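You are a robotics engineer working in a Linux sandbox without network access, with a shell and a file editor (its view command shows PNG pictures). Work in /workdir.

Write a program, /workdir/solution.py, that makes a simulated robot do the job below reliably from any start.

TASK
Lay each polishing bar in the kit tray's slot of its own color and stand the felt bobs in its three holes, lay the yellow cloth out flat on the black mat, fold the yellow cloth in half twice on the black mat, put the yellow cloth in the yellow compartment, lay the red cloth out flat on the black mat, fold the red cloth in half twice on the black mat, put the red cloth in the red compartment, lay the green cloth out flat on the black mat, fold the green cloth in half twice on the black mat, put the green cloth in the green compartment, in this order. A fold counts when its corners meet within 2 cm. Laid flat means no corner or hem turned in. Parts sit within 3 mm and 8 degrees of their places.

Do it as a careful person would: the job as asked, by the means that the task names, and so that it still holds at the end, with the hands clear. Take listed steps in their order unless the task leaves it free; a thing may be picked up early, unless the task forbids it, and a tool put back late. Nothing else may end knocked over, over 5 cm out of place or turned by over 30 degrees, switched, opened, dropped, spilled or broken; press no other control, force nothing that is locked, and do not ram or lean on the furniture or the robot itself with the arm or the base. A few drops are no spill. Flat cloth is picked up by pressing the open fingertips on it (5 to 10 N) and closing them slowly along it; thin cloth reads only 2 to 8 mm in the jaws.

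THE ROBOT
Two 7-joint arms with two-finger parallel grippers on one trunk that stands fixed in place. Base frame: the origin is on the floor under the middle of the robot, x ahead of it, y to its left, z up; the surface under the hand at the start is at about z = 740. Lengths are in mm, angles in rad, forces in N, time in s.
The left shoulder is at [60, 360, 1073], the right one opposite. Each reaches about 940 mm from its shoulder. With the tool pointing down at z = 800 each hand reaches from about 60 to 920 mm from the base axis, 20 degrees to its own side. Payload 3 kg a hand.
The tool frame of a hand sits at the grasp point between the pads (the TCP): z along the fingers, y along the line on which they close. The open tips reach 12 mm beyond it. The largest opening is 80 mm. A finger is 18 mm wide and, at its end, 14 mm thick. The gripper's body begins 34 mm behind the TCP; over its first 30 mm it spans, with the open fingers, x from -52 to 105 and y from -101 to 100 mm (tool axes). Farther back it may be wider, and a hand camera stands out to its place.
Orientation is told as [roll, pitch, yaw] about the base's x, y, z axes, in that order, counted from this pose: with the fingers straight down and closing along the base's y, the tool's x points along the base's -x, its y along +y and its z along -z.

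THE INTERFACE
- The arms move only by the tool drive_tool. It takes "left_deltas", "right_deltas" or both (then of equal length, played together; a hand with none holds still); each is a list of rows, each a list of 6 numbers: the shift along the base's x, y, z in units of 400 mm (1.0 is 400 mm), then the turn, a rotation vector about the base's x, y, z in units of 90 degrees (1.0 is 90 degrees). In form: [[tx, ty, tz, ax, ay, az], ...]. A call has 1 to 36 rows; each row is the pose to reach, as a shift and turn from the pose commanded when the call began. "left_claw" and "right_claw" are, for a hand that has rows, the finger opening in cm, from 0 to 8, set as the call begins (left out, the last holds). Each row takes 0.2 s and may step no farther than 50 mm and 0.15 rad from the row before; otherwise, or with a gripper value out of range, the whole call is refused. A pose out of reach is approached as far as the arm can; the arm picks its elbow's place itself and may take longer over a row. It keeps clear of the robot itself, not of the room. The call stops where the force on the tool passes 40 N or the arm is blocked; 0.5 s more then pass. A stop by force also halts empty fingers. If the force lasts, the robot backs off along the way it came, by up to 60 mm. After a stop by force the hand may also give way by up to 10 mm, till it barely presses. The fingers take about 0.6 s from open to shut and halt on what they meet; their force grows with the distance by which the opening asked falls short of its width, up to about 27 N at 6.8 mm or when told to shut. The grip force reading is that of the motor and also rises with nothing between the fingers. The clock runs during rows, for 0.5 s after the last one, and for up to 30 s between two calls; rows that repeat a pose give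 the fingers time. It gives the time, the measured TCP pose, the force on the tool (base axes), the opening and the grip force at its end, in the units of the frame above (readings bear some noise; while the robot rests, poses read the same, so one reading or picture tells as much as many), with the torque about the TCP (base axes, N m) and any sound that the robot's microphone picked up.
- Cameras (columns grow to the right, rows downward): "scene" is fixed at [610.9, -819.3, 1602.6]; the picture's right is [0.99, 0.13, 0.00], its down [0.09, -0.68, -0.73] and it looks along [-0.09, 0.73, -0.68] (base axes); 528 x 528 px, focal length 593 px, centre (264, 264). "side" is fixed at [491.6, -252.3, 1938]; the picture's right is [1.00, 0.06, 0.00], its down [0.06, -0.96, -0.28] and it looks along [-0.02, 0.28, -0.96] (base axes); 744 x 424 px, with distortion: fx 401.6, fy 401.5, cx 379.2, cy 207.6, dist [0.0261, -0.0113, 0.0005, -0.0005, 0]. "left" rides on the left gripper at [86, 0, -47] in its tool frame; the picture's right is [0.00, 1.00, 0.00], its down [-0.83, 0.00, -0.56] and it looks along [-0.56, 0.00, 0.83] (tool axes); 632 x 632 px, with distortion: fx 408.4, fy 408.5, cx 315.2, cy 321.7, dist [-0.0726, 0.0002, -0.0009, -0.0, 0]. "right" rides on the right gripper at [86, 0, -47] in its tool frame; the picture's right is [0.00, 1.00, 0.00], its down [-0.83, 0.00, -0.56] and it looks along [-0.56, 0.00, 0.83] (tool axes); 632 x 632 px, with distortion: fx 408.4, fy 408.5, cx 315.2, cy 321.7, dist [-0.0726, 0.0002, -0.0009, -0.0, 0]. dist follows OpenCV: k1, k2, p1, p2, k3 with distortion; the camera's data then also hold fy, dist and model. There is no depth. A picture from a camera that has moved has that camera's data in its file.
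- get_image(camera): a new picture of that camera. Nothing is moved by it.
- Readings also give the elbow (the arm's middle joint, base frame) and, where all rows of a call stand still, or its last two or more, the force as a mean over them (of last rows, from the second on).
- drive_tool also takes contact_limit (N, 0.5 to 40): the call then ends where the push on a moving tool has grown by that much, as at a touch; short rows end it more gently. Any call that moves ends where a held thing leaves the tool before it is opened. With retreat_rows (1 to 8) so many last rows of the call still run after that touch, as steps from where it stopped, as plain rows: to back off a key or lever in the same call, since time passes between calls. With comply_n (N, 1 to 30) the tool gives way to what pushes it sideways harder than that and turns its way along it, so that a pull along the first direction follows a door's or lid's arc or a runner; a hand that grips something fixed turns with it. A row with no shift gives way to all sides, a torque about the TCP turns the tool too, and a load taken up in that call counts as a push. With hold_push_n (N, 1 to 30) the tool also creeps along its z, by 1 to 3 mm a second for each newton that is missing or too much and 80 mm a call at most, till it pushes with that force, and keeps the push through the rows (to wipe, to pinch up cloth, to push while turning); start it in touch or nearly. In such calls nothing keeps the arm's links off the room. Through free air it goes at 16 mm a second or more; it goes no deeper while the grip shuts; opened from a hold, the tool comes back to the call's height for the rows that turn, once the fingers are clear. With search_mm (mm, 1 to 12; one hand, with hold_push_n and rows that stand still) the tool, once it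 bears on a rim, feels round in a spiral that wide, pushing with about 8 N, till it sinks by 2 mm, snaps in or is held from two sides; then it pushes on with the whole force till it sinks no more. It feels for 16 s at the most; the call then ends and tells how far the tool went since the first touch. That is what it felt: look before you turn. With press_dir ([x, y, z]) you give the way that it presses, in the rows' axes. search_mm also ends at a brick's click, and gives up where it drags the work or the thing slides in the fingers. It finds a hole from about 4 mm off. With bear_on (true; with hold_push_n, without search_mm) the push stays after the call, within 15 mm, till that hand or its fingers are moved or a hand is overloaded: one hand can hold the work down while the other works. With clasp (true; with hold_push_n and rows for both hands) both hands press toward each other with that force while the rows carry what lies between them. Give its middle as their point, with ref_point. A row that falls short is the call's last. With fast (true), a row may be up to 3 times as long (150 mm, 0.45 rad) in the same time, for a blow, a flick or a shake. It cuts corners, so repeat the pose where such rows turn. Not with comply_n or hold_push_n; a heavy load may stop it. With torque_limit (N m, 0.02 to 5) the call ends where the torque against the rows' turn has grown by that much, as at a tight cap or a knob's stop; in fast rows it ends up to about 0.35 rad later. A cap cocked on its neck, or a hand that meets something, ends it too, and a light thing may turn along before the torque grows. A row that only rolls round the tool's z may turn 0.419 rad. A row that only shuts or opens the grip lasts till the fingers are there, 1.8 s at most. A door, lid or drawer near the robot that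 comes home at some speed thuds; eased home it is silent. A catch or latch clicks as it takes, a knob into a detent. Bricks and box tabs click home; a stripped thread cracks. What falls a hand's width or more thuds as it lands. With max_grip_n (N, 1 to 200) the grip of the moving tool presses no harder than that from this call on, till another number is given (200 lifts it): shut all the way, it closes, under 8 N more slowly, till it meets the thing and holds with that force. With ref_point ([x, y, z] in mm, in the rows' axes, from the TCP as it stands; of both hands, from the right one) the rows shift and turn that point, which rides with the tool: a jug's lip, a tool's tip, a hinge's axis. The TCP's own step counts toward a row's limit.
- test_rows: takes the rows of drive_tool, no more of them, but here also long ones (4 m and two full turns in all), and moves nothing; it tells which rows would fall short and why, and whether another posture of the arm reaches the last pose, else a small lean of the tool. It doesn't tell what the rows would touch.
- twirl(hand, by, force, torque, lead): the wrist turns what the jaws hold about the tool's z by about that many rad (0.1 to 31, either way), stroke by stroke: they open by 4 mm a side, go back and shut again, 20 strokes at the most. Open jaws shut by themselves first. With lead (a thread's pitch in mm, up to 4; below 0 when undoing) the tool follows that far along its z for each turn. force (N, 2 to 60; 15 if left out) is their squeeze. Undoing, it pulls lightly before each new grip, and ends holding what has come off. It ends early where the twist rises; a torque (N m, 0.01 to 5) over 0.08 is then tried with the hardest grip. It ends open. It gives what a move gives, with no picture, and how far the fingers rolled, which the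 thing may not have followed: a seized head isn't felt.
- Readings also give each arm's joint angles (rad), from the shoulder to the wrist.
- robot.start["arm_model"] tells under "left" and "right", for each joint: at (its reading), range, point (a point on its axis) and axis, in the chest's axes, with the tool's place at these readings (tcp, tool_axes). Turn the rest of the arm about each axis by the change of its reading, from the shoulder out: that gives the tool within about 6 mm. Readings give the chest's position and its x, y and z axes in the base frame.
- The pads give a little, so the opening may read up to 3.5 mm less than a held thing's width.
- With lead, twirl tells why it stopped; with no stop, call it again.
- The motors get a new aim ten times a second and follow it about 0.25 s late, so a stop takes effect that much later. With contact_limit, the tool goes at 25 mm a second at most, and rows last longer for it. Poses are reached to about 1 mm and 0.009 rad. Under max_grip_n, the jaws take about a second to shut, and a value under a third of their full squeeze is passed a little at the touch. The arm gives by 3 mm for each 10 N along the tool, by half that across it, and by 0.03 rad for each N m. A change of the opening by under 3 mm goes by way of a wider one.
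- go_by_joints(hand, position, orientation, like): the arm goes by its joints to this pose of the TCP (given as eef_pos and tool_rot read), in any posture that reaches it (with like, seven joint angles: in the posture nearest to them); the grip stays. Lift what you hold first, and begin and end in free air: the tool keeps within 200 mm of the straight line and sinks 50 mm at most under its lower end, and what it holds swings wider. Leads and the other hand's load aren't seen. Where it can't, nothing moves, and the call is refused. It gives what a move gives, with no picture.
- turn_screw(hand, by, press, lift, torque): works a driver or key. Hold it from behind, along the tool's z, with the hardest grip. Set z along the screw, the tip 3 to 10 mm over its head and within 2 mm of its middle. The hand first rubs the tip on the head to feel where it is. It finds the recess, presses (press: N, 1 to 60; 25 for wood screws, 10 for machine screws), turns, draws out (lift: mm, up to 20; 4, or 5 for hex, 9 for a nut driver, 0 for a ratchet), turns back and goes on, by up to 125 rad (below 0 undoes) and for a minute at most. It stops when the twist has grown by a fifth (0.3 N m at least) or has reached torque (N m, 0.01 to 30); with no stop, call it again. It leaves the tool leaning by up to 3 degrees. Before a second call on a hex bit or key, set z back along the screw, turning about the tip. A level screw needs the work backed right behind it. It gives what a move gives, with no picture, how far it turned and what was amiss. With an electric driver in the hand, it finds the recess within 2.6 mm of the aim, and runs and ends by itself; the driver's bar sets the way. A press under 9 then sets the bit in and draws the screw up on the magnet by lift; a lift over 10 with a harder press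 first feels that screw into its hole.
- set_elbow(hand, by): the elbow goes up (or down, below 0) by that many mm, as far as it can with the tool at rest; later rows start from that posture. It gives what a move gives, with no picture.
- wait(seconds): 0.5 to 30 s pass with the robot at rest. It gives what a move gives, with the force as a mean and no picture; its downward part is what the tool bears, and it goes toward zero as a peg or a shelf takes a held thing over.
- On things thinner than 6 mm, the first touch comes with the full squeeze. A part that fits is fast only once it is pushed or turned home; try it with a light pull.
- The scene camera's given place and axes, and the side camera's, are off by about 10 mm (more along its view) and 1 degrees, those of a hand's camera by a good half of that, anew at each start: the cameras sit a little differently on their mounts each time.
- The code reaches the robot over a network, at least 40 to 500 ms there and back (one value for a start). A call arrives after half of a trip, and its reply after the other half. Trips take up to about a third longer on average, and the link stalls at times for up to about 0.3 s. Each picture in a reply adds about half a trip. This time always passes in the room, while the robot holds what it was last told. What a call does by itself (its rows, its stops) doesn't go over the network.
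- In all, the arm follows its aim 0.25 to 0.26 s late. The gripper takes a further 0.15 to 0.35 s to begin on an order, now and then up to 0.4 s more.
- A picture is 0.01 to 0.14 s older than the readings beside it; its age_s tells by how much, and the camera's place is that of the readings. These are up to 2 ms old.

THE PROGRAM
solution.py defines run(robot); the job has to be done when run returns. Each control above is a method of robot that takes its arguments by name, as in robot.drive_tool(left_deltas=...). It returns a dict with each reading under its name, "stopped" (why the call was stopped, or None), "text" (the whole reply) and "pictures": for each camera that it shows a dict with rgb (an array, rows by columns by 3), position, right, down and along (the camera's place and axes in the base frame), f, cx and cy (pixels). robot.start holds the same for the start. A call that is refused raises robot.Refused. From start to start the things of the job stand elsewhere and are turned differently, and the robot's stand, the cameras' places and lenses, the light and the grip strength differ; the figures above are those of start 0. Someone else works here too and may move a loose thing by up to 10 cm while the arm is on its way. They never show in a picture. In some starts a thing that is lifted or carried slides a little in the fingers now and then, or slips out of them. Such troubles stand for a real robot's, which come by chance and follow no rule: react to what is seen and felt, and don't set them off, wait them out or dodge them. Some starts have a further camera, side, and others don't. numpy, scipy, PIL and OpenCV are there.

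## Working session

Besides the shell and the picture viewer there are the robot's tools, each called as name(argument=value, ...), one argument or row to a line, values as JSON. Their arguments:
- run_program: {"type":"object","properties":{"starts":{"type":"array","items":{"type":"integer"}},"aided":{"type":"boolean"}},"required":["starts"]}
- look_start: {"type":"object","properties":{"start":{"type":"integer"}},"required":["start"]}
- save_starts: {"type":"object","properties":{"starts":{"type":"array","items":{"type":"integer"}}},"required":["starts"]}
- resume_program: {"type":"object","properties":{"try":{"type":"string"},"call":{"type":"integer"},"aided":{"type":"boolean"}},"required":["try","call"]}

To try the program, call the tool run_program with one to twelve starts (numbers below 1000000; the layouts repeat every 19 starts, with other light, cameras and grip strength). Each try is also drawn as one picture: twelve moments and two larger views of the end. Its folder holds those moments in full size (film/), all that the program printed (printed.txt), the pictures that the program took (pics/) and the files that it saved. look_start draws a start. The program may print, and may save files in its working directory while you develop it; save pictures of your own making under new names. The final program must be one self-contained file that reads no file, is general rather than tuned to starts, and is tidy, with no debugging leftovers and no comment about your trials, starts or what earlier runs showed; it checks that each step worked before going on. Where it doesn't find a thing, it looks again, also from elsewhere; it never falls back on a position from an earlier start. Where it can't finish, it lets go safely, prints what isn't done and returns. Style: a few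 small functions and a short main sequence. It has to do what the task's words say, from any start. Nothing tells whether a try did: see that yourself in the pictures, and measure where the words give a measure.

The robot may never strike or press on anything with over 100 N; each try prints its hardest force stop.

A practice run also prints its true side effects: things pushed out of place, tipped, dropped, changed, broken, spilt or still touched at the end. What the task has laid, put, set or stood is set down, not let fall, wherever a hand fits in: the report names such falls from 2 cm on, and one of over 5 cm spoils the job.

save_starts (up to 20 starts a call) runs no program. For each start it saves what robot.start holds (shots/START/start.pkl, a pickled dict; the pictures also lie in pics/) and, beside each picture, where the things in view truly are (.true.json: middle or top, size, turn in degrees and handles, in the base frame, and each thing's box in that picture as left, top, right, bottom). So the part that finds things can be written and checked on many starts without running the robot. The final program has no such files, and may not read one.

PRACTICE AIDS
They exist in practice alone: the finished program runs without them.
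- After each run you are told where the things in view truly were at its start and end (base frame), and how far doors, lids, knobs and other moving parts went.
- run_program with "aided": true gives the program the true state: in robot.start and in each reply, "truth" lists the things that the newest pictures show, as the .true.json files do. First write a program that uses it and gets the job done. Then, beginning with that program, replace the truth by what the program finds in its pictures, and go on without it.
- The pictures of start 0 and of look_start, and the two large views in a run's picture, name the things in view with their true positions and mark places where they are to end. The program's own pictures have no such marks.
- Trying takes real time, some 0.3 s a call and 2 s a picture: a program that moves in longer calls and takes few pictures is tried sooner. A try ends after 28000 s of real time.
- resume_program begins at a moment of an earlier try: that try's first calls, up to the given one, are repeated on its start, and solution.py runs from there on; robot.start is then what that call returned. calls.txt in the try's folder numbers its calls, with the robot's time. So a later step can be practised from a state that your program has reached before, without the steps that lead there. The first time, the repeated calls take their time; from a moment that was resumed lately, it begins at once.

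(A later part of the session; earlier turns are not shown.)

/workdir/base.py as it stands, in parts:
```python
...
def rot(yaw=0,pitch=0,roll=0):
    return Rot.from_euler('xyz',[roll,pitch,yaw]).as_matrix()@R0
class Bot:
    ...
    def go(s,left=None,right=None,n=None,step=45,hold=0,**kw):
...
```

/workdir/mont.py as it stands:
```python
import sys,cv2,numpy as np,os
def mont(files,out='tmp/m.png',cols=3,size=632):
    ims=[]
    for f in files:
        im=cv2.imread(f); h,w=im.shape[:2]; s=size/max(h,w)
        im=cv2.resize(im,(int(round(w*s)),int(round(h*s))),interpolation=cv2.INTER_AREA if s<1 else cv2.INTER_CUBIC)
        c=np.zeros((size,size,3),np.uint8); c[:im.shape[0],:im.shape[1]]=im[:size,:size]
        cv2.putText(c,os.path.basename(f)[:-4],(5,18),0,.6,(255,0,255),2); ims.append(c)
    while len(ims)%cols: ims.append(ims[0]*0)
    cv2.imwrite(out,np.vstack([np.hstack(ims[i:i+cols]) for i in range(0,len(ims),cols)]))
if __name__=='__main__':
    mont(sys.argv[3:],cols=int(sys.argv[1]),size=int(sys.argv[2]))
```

View /workdir/tmp/m.png

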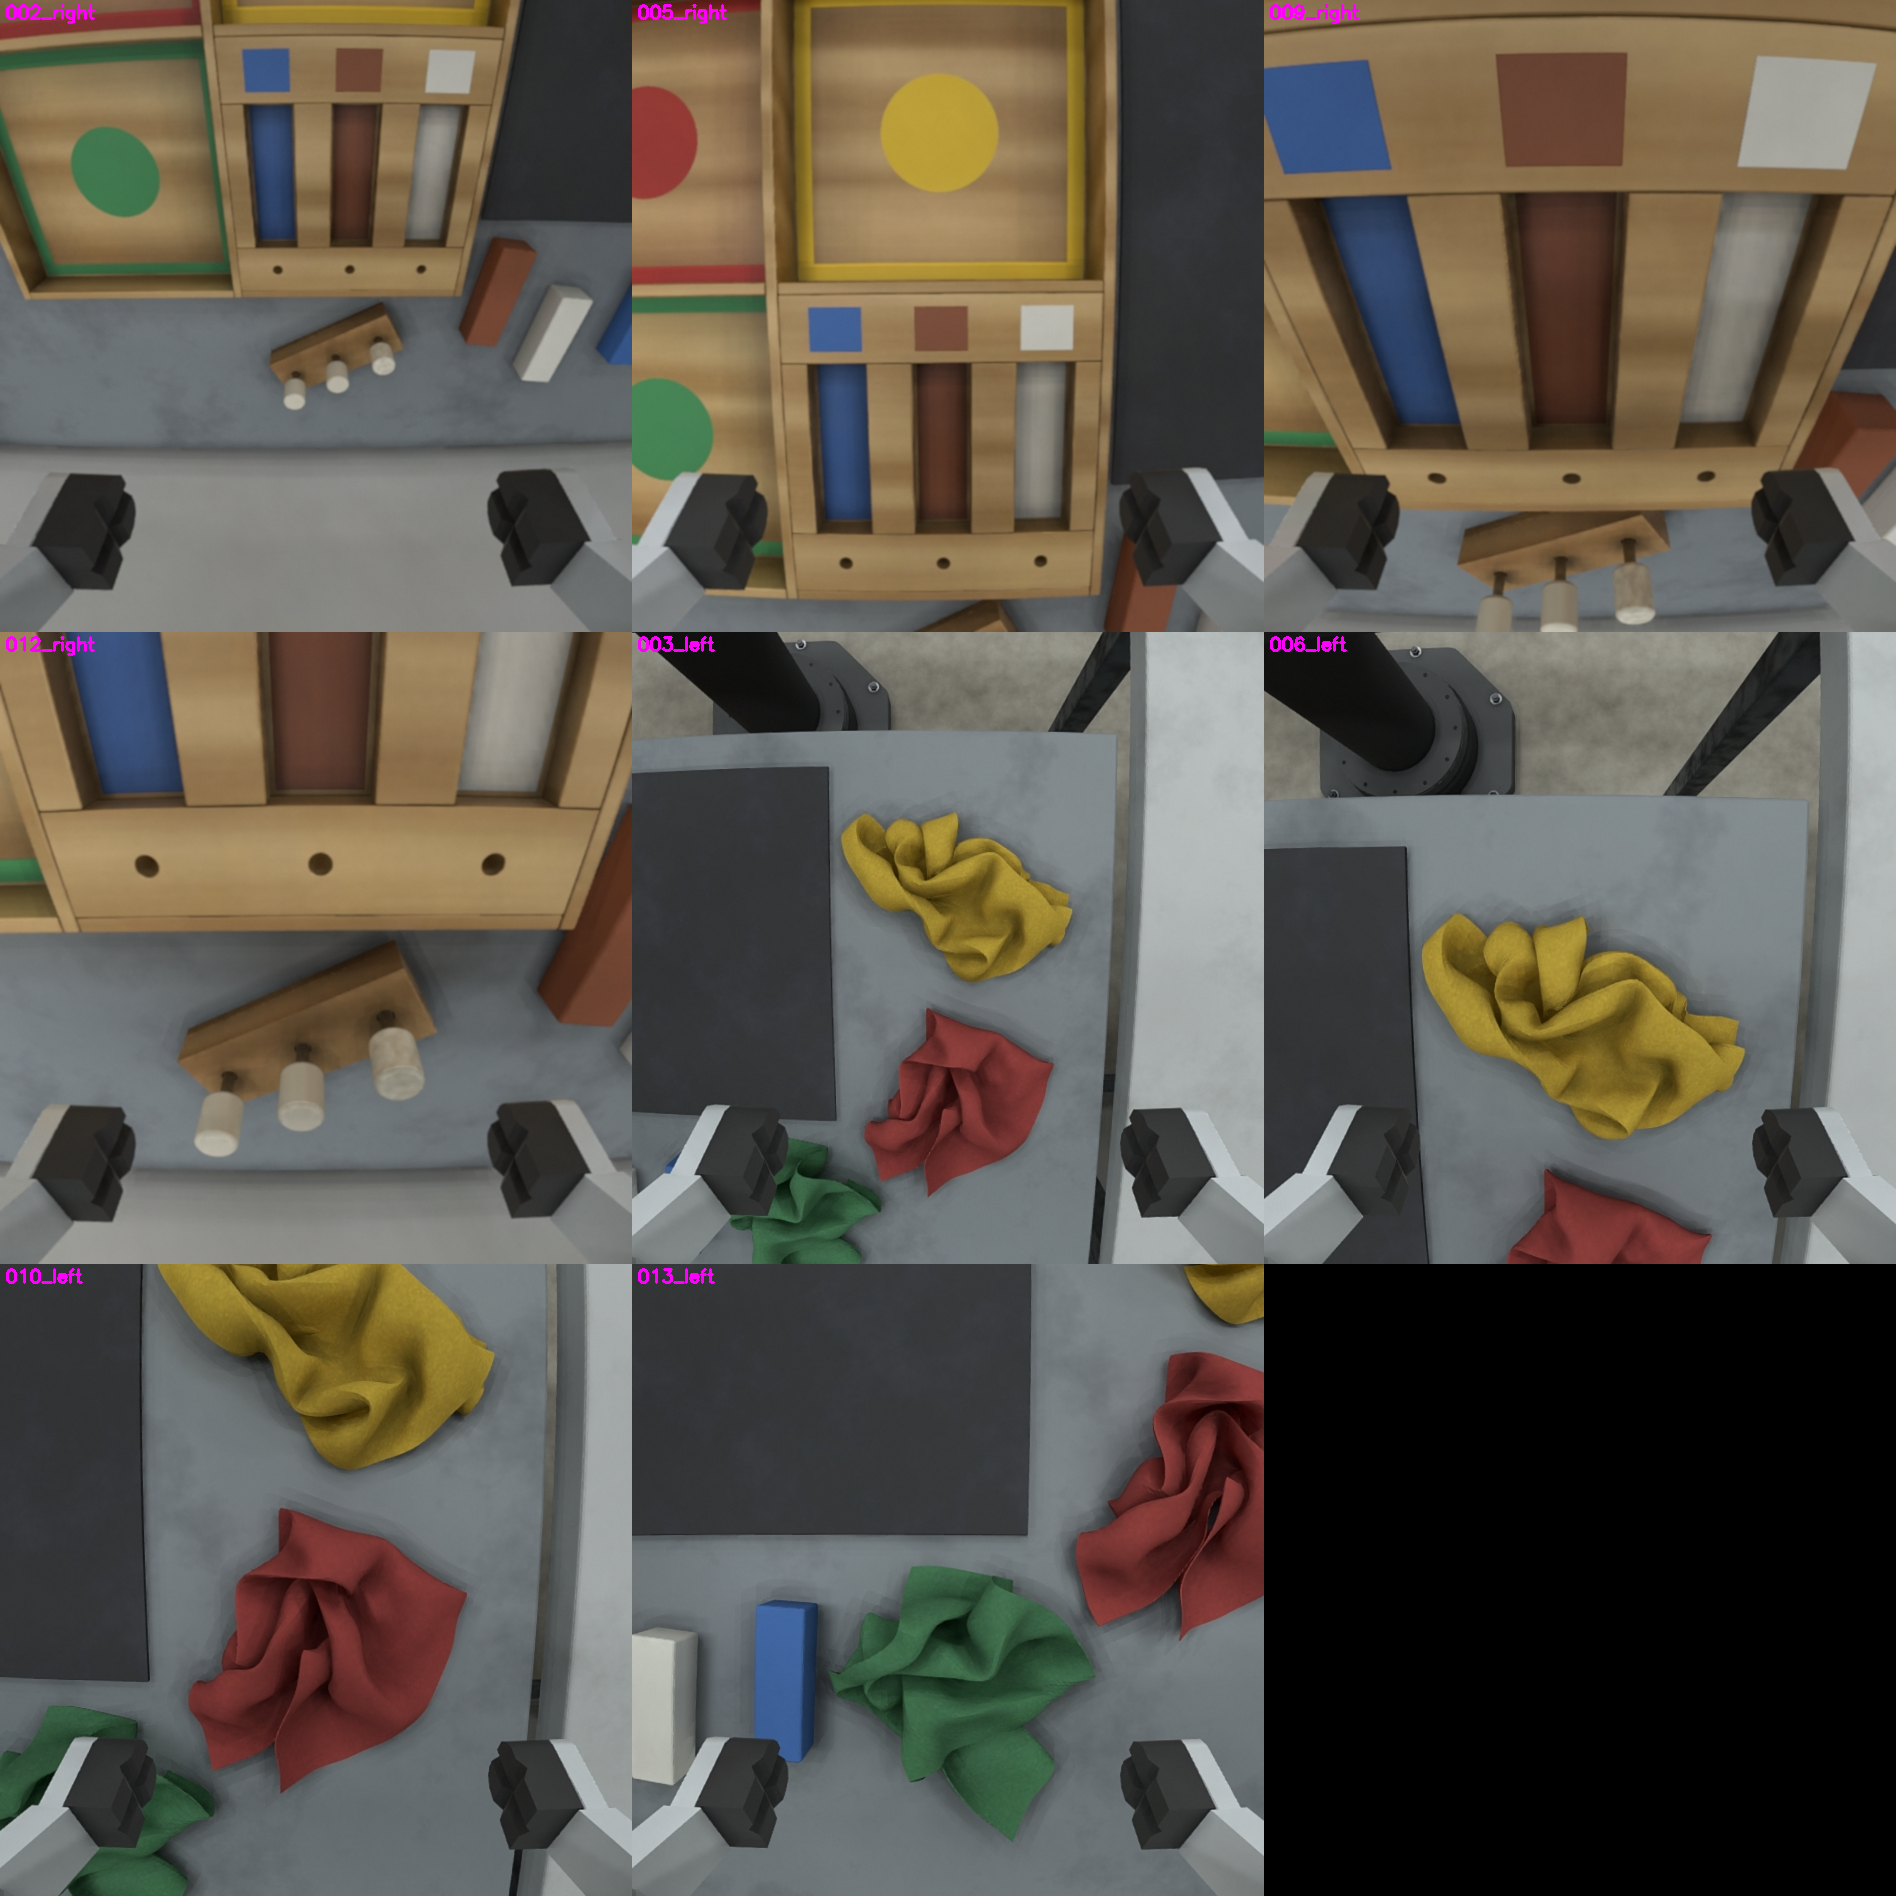

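```bash
cd /workdir && cat >> base.py <<'EOF'
def corners(r,name):
    for t in r.get('truth',[]):
        if t['name']==name+' cloth': return np.array(t['corners'])
def show(r,name):
    c=corners(r,name)
    if c is not None: print('   corners',c.astype(int).tolist(),'sides',[int(np.linalg.norm(c[i]-c[i-1])) for i in range(4)])
    return c
EOF
cat base.py > solution.py; cat >> solution.py <<'EOF'
def run(robot):
    b=Bot(robot)
    r=b.go(right=[([480,-250,1000],rot())],left=[([432,460,850],rot(0,0))],left_claw=3.5)
    r=b.go(left=[([432,460,775],None)])
    robot.get_image(camera='left')
    r=b.go(left=[([432,460,745],None)],contact_limit=4)
    print(r['text'])
    r=b.go(left=[(b.cmd['left'][0],None)],hold=4,hold_push_n=7)
    print(r['text'])
    r=b.go(left=[(b.cmd['left'][0],None)],hold=6,hold_push_n=7,left_claw=0,max_grip_n=30)
    print(r['text'])
    robot.get_image(camera='left')
    r=b.go(left=[([432,460,800],None)],step=20)
    show(robot.get_image(camera='left'),'yellow')
    r=b.go(left=[([432,400,1150],None)],step=30)
    show(robot.get_image(camera='scene'),'yellow')
    r=b.go(left=[([480,200,1150],None)],right=[([480,-120,1000],rot(np.pi/2,-.9))],step=30)
    r=robot.wait(seconds=2); print(r['text'])
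    show(robot.get_image(camera='scene'),'yellow')
    show(robot.get_image(camera='right'),'yellow')
    r=b.go(left=[([380,130,1080],None),([620,130,790],None),([700,130,775],None)],step=25)
    show(robot.get_image(camera='scene'),'yellow')
    show(robot.get_image(camera='right'),'yellow')
    show(robot.get_image(camera='side'),'yellow')
EOF
```

```text
(no output)
```

run_program(
  starts=[0],
  aided=true,
)

```text
start 0: the program ran to its end; ended at 28 s after 19 calls; force stops 1, the hardest at 40 N; side effects: pk bar blue is still touched; picture: runs/004_start0/film.png
truly, at the start (base frame, mm): felt bob middle [728.0, -94.0, 772.0], turned -62.0 degrees; felt bob middle [747.0, -129.0, 772.0], turned -62.0 degrees; felt bob middle [766.0, -165.0, 772.0], turned -62.0 degrees; white polishing bar middle [732.0, 62.0, 752.0], turned -96.0 degrees; brown polishing bar middle [690.0, 1.0, 752.0], turned -97.0 degrees; blue polishing bar middle [714.0, 140.0, 752.0], turned -94.0 degrees; yellow cloth middle [430.0, 384.0, 755.0]; black mat top [480.0, 130.0, 743.0], turned -90.0 degrees; yellow compartment top [427.0, -122.0, 746.0], turned -90.0 degrees; red cloth middle [602.0, 380.0, 753.0]; red compartment top [427.0, -288.0, 746.0], turned -90.0 degrees; green cloth middle [716.0, 236.0, 755.0]; green compartment top [593.0, -288.0, 746.0], turned -90.0 degrees; cream impeller middle [385.0, -550.0, 746.0], turned -76.0 degrees; hose tail middle [560.0, -545.0, 776.0], turned -90.0 degrees; cream impeller middle [467.0, -550.0, 746.0], turned -68.0 degrees
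truly, at the end (base frame, mm): felt bob middle [728.0, -94.0, 772.0], turned -62.0 degrees; felt bob middle [747.0, -129.0, 772.0], turned -62.0 degrees; felt bob middle [766.0, -165.0, 772.0], turned -62.0 degrees; white polishing bar middle [732.0, 62.0, 752.0], turned -96.0 degrees; brown polishing bar middle [690.0, 1.0, 752.0], turned -97.0 degrees; blue polishing bar middle [718.0, 140.0, 752.0], turned -93.0 degrees; yellow cloth middle [427.0, 393.0, 752.0]; black mat top [480.0, 130.0, 743.0], turned -90.0 degrees; yellow compartment top [427.0, -122.0, 746.0], turned -90.0 degrees; red cloth middle [602.0, 380.0, 753.0]; red compartment top [427.0, -288.0, 746.0], turned -90.0 degrees; green cloth middle [716.0, 236.0, 755.0]; green compartment top [593.0, -288.0, 746.0], turned -90.0 degrees; polishing kit tray middle [510.0, -205.0, 757.0], turned -90.0 degrees; narrow drilled block middle [747.0, -129.0, 751.0], turned -62.0 degrees; red poppet middle [560.0, -489.0, 765.0], turned -90.0 degrees
ngles: [-0.218, -0.278, 0.473, 2.541, 0.166, 0.855, 0.129]
right_elbow: [52.5, -320.6, 1397.7]
left joints allow a turn about the tool's z of: [4.363, -3.142]
chest position: [-0.2, -0.1, 1072.9]
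chest axes: [[1.0, 0.0, 0.0001], [0.0, 1.0, 0.0001], [-0.0001, -0.0001, 1.0]]
go 3 rows t=11.6 real 4.1 [('left', [430.5, 460.1, 797.4], [-0.004, 0.0, 0.0], [-0.6, 0.4, -1.1], 0.0, 21.4)] None []
   corners [[351, 364, 744], [389, 290, 754], [510, 427, 741], [430, 494, 741]] sides [152, 83, 183, 104]
go 12 rows t=14.7 real 2.9 [('left', [431.0, 402.8, 1146.2], [-0.004, 0.0, 0.0], [0.0, 0.5, 0.6], 0.0, 21.2)] None []
   corners [[351, 364, 744], [389, 290, 754], [510, 427, 741], [430, 494, 741]] sides [152, 83, 183, 104]
go 14 rows t=18.9 real 3.9 [('left', [478.4, 199.6, 1146.9], [-0.004, 0.0, 0.0], [-0.7, 0.3, 0.0], 0.0, 21.2), ('right', [478.0, -120.1, 998.3], [-0.007, -0.897, 1.574], [0.3, 0.5, 0.9], 80.1, 0.1)] None []
t: 21.4
left_eef_pos: [478.4, 199.6, 1146.9]
left_tool_rot: [-0.004, 0.0, 0.0]
left_wrist_force: [0.3, 0.1, -0.4]
left_mean force: [0.08, 0.25, 0.11]
left_ft_torque: [0.05, -0.03, -0.02]
left_width: 0.0
left_grip_force: 20.8
left_joint angles: [0.0, -0.368, 0.319, 2.243, 0.124, 1.253, 0.262]
left_elbow: [20.6, 332.8, 1396.9]
right_eef_pos: [478.0, -120.0, 998.3]
right_tool_rot: [-0.007, -0.897, 1.574]
right_wrist_force: [-0.3, 0.3, -0.2]
right_mean force: [-0.1, -0.01, 0.04]
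right_ft_torque: [-0.01, -0.01, -0.01]
right_width: 80.1
right_grip_force: 0.1
right_joint angles: [0.321, -0.12, -0.012, 2.527, 1.257, 0.895, -2.19]
right_elbow: [102.6, -350.1, 1397.5]
chest position: [-0.1, -0.0, 1072.9]
chest axes: [[1.0, 0.0, 0.0], [0.0, 1.0, 0.0], [0.0, 0.0, 1.0]]
   corners [[351, 364, 744], [389, 290, 754], [510, 427, 741], [430, 494, 741]] sides [152, 83, 183, 104]
   corners [[351, 364, 744], [389, 290, 754], [510, 427, 741], [430, 494, 741]] sides [152, 83, 183, 104]
go 26 rows t=27.6 real 5.3 [('left', [690.7, 128.9, 776.2], [0.0, -0.002, 0.0], [0.3, 0.8, 1.7], 0.0, 21.1)] stopped in row 26 (left hand): the force on the tool passed its limit at 40 N (the readings are from after the stop); the commanded pose is now the measured one []
   corners [[351, 364, 744], [389, 290, 754], [510, 427, 741], [430, 494, 741]] sides [152, 83, 183, 104]
   corners [[351, 364, 744], [389, 290, 754], [510, 427, 741], [430, 494, 741]] sides [152, 83, 183, 104]
   corners [[351, 364, 744], [389, 290, 754], [510, 427, 741], [430, 494, 741]] sides [152, 83, 183, 104]
```

```bash
cd /workdir; D=$(ls -d runs/* | tail -1); grep -v -e '^right_' -e chest -e elbow -e joint $D/printed.txt; python3 mont.py 3 600 $(ls $D/pics/*.png | grep -v 000_)
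```

```text
go 8 rows t=3.0 real 2.7 [('left', [432.5, 458.9, 849.9], [0.002, 0.0, -0.002], [-0.5, -1.5, -0.9], 34.5, 0.0), ('right', [478.0, -250.0, 999.1], [0.0, 0.0, 0.0], [0.6, -1.0, 0.3], 80.1, 0.2)] None []
go 2 rows t=4.0 real 1.9 [('left', [432.6, 457.8, 775.8], [0.002, 0.0, -0.002], [-0.2, -0.8, 0.9], 34.5, 0.0)] None []
go 1 rows t=5.8 real 6.5 [('left', [432.8, 458.3, 755.2], [0.0, 0.0, 0.0], [0.4, -0.5, 0.9], 34.5, 0.3)] stopped in row 1 (left hand): the force on the tool changed by as much as was asked; the commanded pose now lies on the row's line, as far along as the tool got []
t: 5.8
left_eef_pos: [432.8, 458.3, 755.2]
left_tool_rot: [0.0, 0.0, 0.0]
left_wrist_force: [0.4, -0.5, 0.9]
left_ft_torque: [-0.06, 0.03, 0.03]
left_width: 34.5
left_grip_force: 0.3
stopped in row 1 (left hand): the force on the tool changed by as much as was asked; the commanded pose now lies on the row's line, as far along as the tool got
go 5 rows t=7.4 real 6.0 [('left', [433.1, 458.0, 754.7], [-0.002, -0.002, -0.002], [0.4, 1.7, 5.8], 34.5, 0.0)] None []
t: 7.4
left_eef_pos: [433.1, 458.0, 754.7]
left_tool_rot: [-0.002, -0.002, -0.002]
left_wrist_force: [0.4, 1.7, 5.8]
left_mean force: [-0.55, 0.47, 5.56]
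left_ft_torque: [-0.15, -0.03, 0.01]
left_width: 34.5
left_grip_force: 0.0
go 7 rows t=10.3 real 11.3 [('left', [433.2, 457.9, 754.8], [-0.005, -0.002, -0.002], [1.1, -1.5, 6.0], 0.0, 21.0)] None []
t: 10.3
left_eef_pos: [433.2, 457.9, 754.8]
left_tool_rot: [-0.005, -0.002, -0.002]
left_wrist_force: [1.1, -1.5, 6.0]
left_mean force: [0.22, -0.62, 6.52]
left_ft_torque: [-0.01, 0.02, -0.03]
left_width: 0.0
left_grip_force: 21.0
go 3 rows t=11.6 real 4.1 [('left', [430.5, 460.1, 797.4], [-0.004, 0.0, 0.0], [-0.6, 0.4, -1.1], 0.0, 21.4)] None []
   corners [[351, 364, 744], [389, 290, 754], [510, 427, 741], [430, 494, 741]] sides [152, 83, 183, 104]
go 12 rows t=14.7 real 2.9 [('left', [431.0, 402.8, 1146.2], [-0.004, 0.0, 0.0], [0.0, 0.5, 0.6], 0.0, 21.2)] None []
   corners [[351, 364, 744], [389, 290, 754], [510, 427, 741], [430, 494, 741]] sides [152, 83, 183, 104]
go 14 rows t=18.9 real 3.9 [('left', [478.4, 199.6, 1146.9], [-0.004, 0.0, 0.0], [-0.7, 0.3, 0.0], 0.0, 21.2), ('right', [478.0, -120.1, 998.3], [-0.007, -0.897, 1.574], [0.3, 0.5, 0.9], 80.1, 0.1)] None []
t: 21.4
left_eef_pos: [478.4, 199.6, 1146.9]
left_tool_rot: [-0.004, 0.0, 0.0]
left_wrist_force: [0.3, 0.1, -0.4]
left_mean force: [0.08, 0.25, 0.11]
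left_ft_torque: [0.05, -0.03, -0.02]
left_width: 0.0
left_grip_force: 20.8
   corners [[351, 364, 744], [389, 290, 754], [510, 427, 741], [430, 494, 741]] sides [152, 83, 183, 104]
   corners [[351, 364, 744], [389, 290, 754], [510, 427, 741], [430, 494, 741]] sides [152, 83, 183, 104]
go 26 rows t=27.6 real 5.3 [('left', [690.7, 128.9, 776.2], [0.0, -0.002, 0.0], [0.3, 0.8, 1.7], 0.0, 21.1)] stopped in row 26 (left hand): the force on the tool passed its limit at 40 N (the readings are from after the stop); the commanded pose is now the measured one []
   corners [[351, 364, 744], [389, 290, 754], [510, 427, 741], [430, 494, 741]] sides [152, 83, 183, 104]
   corners [[351, 364, 744], [389, 290, 754], [510, 427, 741], [430, 494, 741]] sides [152, 83, 183, 104]
   corners [[351, 364, 744], [389, 290, 754], [510, 427, 741], [430, 494, 741]] sides [152, 83, 183, 104]
```

View /workdir/tmp/m.png

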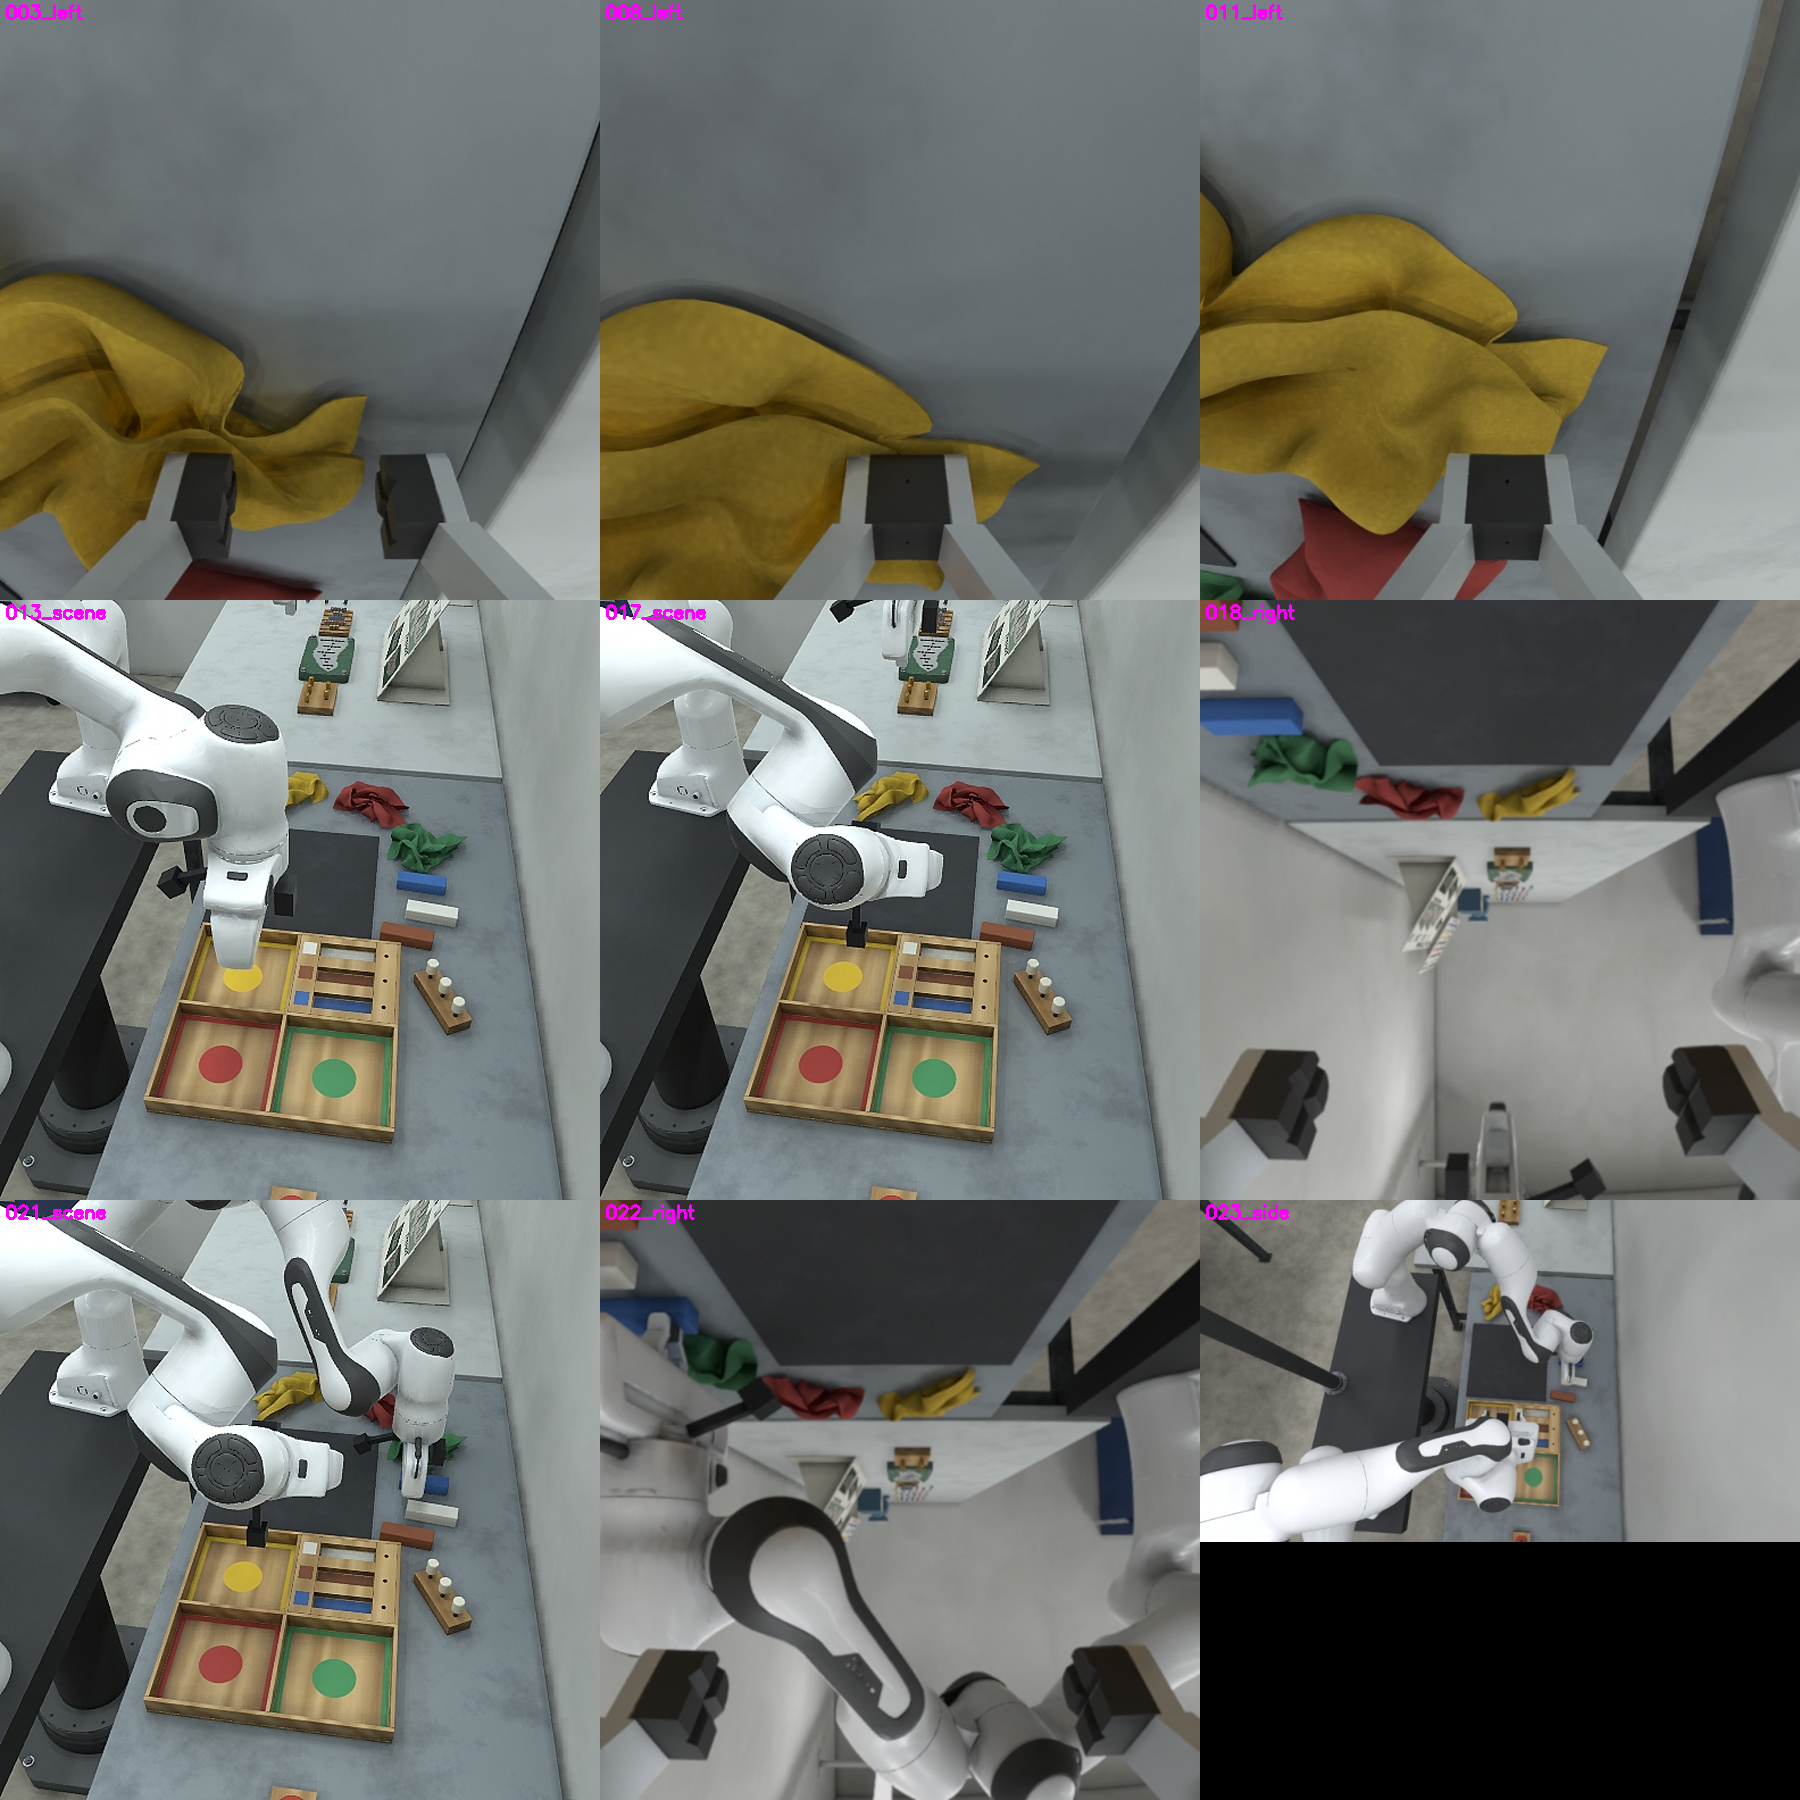

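```bash
cd /workdir && python3 - <<'EOF'
import pickle
ids={s:round(pickle.load(open(f'shots/{s}/start.pkl','rb'))['left_eef_pos'][0],1) for s in range(19)}
open('base.py','a').write(f'''
IDS={ids}
def which(robot):
    return min(IDS,key=lambda s:abs(IDS[s]-robot.start['left_eef_pos'][0]))
def pinch(b,h,p,R,w=3.5,f=7,z0=775,g=30,shut=0):
    b.go(**{{h:[([p[0],p[1],z0+40],R),([p[0],p[1],z0],R)],h+'_claw':w}})
    b.go(**{{h:[([p[0],p[1],z0],None)]}},hold=1) if 0 else None
    b.go(**{{h:[([p[0],p[1],745],None)]}},contact_limit=4)
    b.go(**{{h:[(b.cmd[h][0],None)]}},hold=2,hold_push_n=f)
    kw=dict(max_grip_n=g) if g else {{}}
    return b.go(**{{h:[(b.cmd[h][0],None)],h+'_claw':shut}},hold=3,hold_push_n=f,**kw)
''')
EOF
cat base.py > solution.py; cat >> solution.py <<'EOF'
def run(robot):
    b=Bot(robot); k=which(robot)
    b.go(right=[([480,-120,1000],rot(np.pi/2,-.9))],left=[([600,380,1000],None)])
    name='red'
    if k==0: pinch(b,'left',[652,388],rot(0.2),w=3.0,z0=765)
    if k==1: pinch(b,'left',[652,388],rot(0.2-np.pi/2),w=3.0,z0=765)
    if k==2: pinch(b,'left',[652,388],rot(0.2),w=2.0,z0=765,g=None)
    if k==3: name='yellow'; pinch(b,'left',[440,390],rot(0),w=5.0,z0=785)
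    robot.get_image(camera='left')
    p=b.cmd['left'][0]
    r=b.go(left=[(p+[0,0,50],None)],step=20)
    show(robot.get_image(camera='left'),name)
    if r['left_width']<.3: return
    r=b.go(left=[([p[0],p[1],1100],None),([480,200,1100],rot())],step=30)
    r=robot.wait(seconds=1); print(r['left_mean force'])
    show(robot.get_image(camera='right'),name)
    r=b.go(left=[([380,130,1050],None),([620,130,790],None)],step=25)
    show(robot.get_image(camera='right'),name)
    show(robot.get_image(camera='side'),name)
EOF
```

```text
(no output)
```

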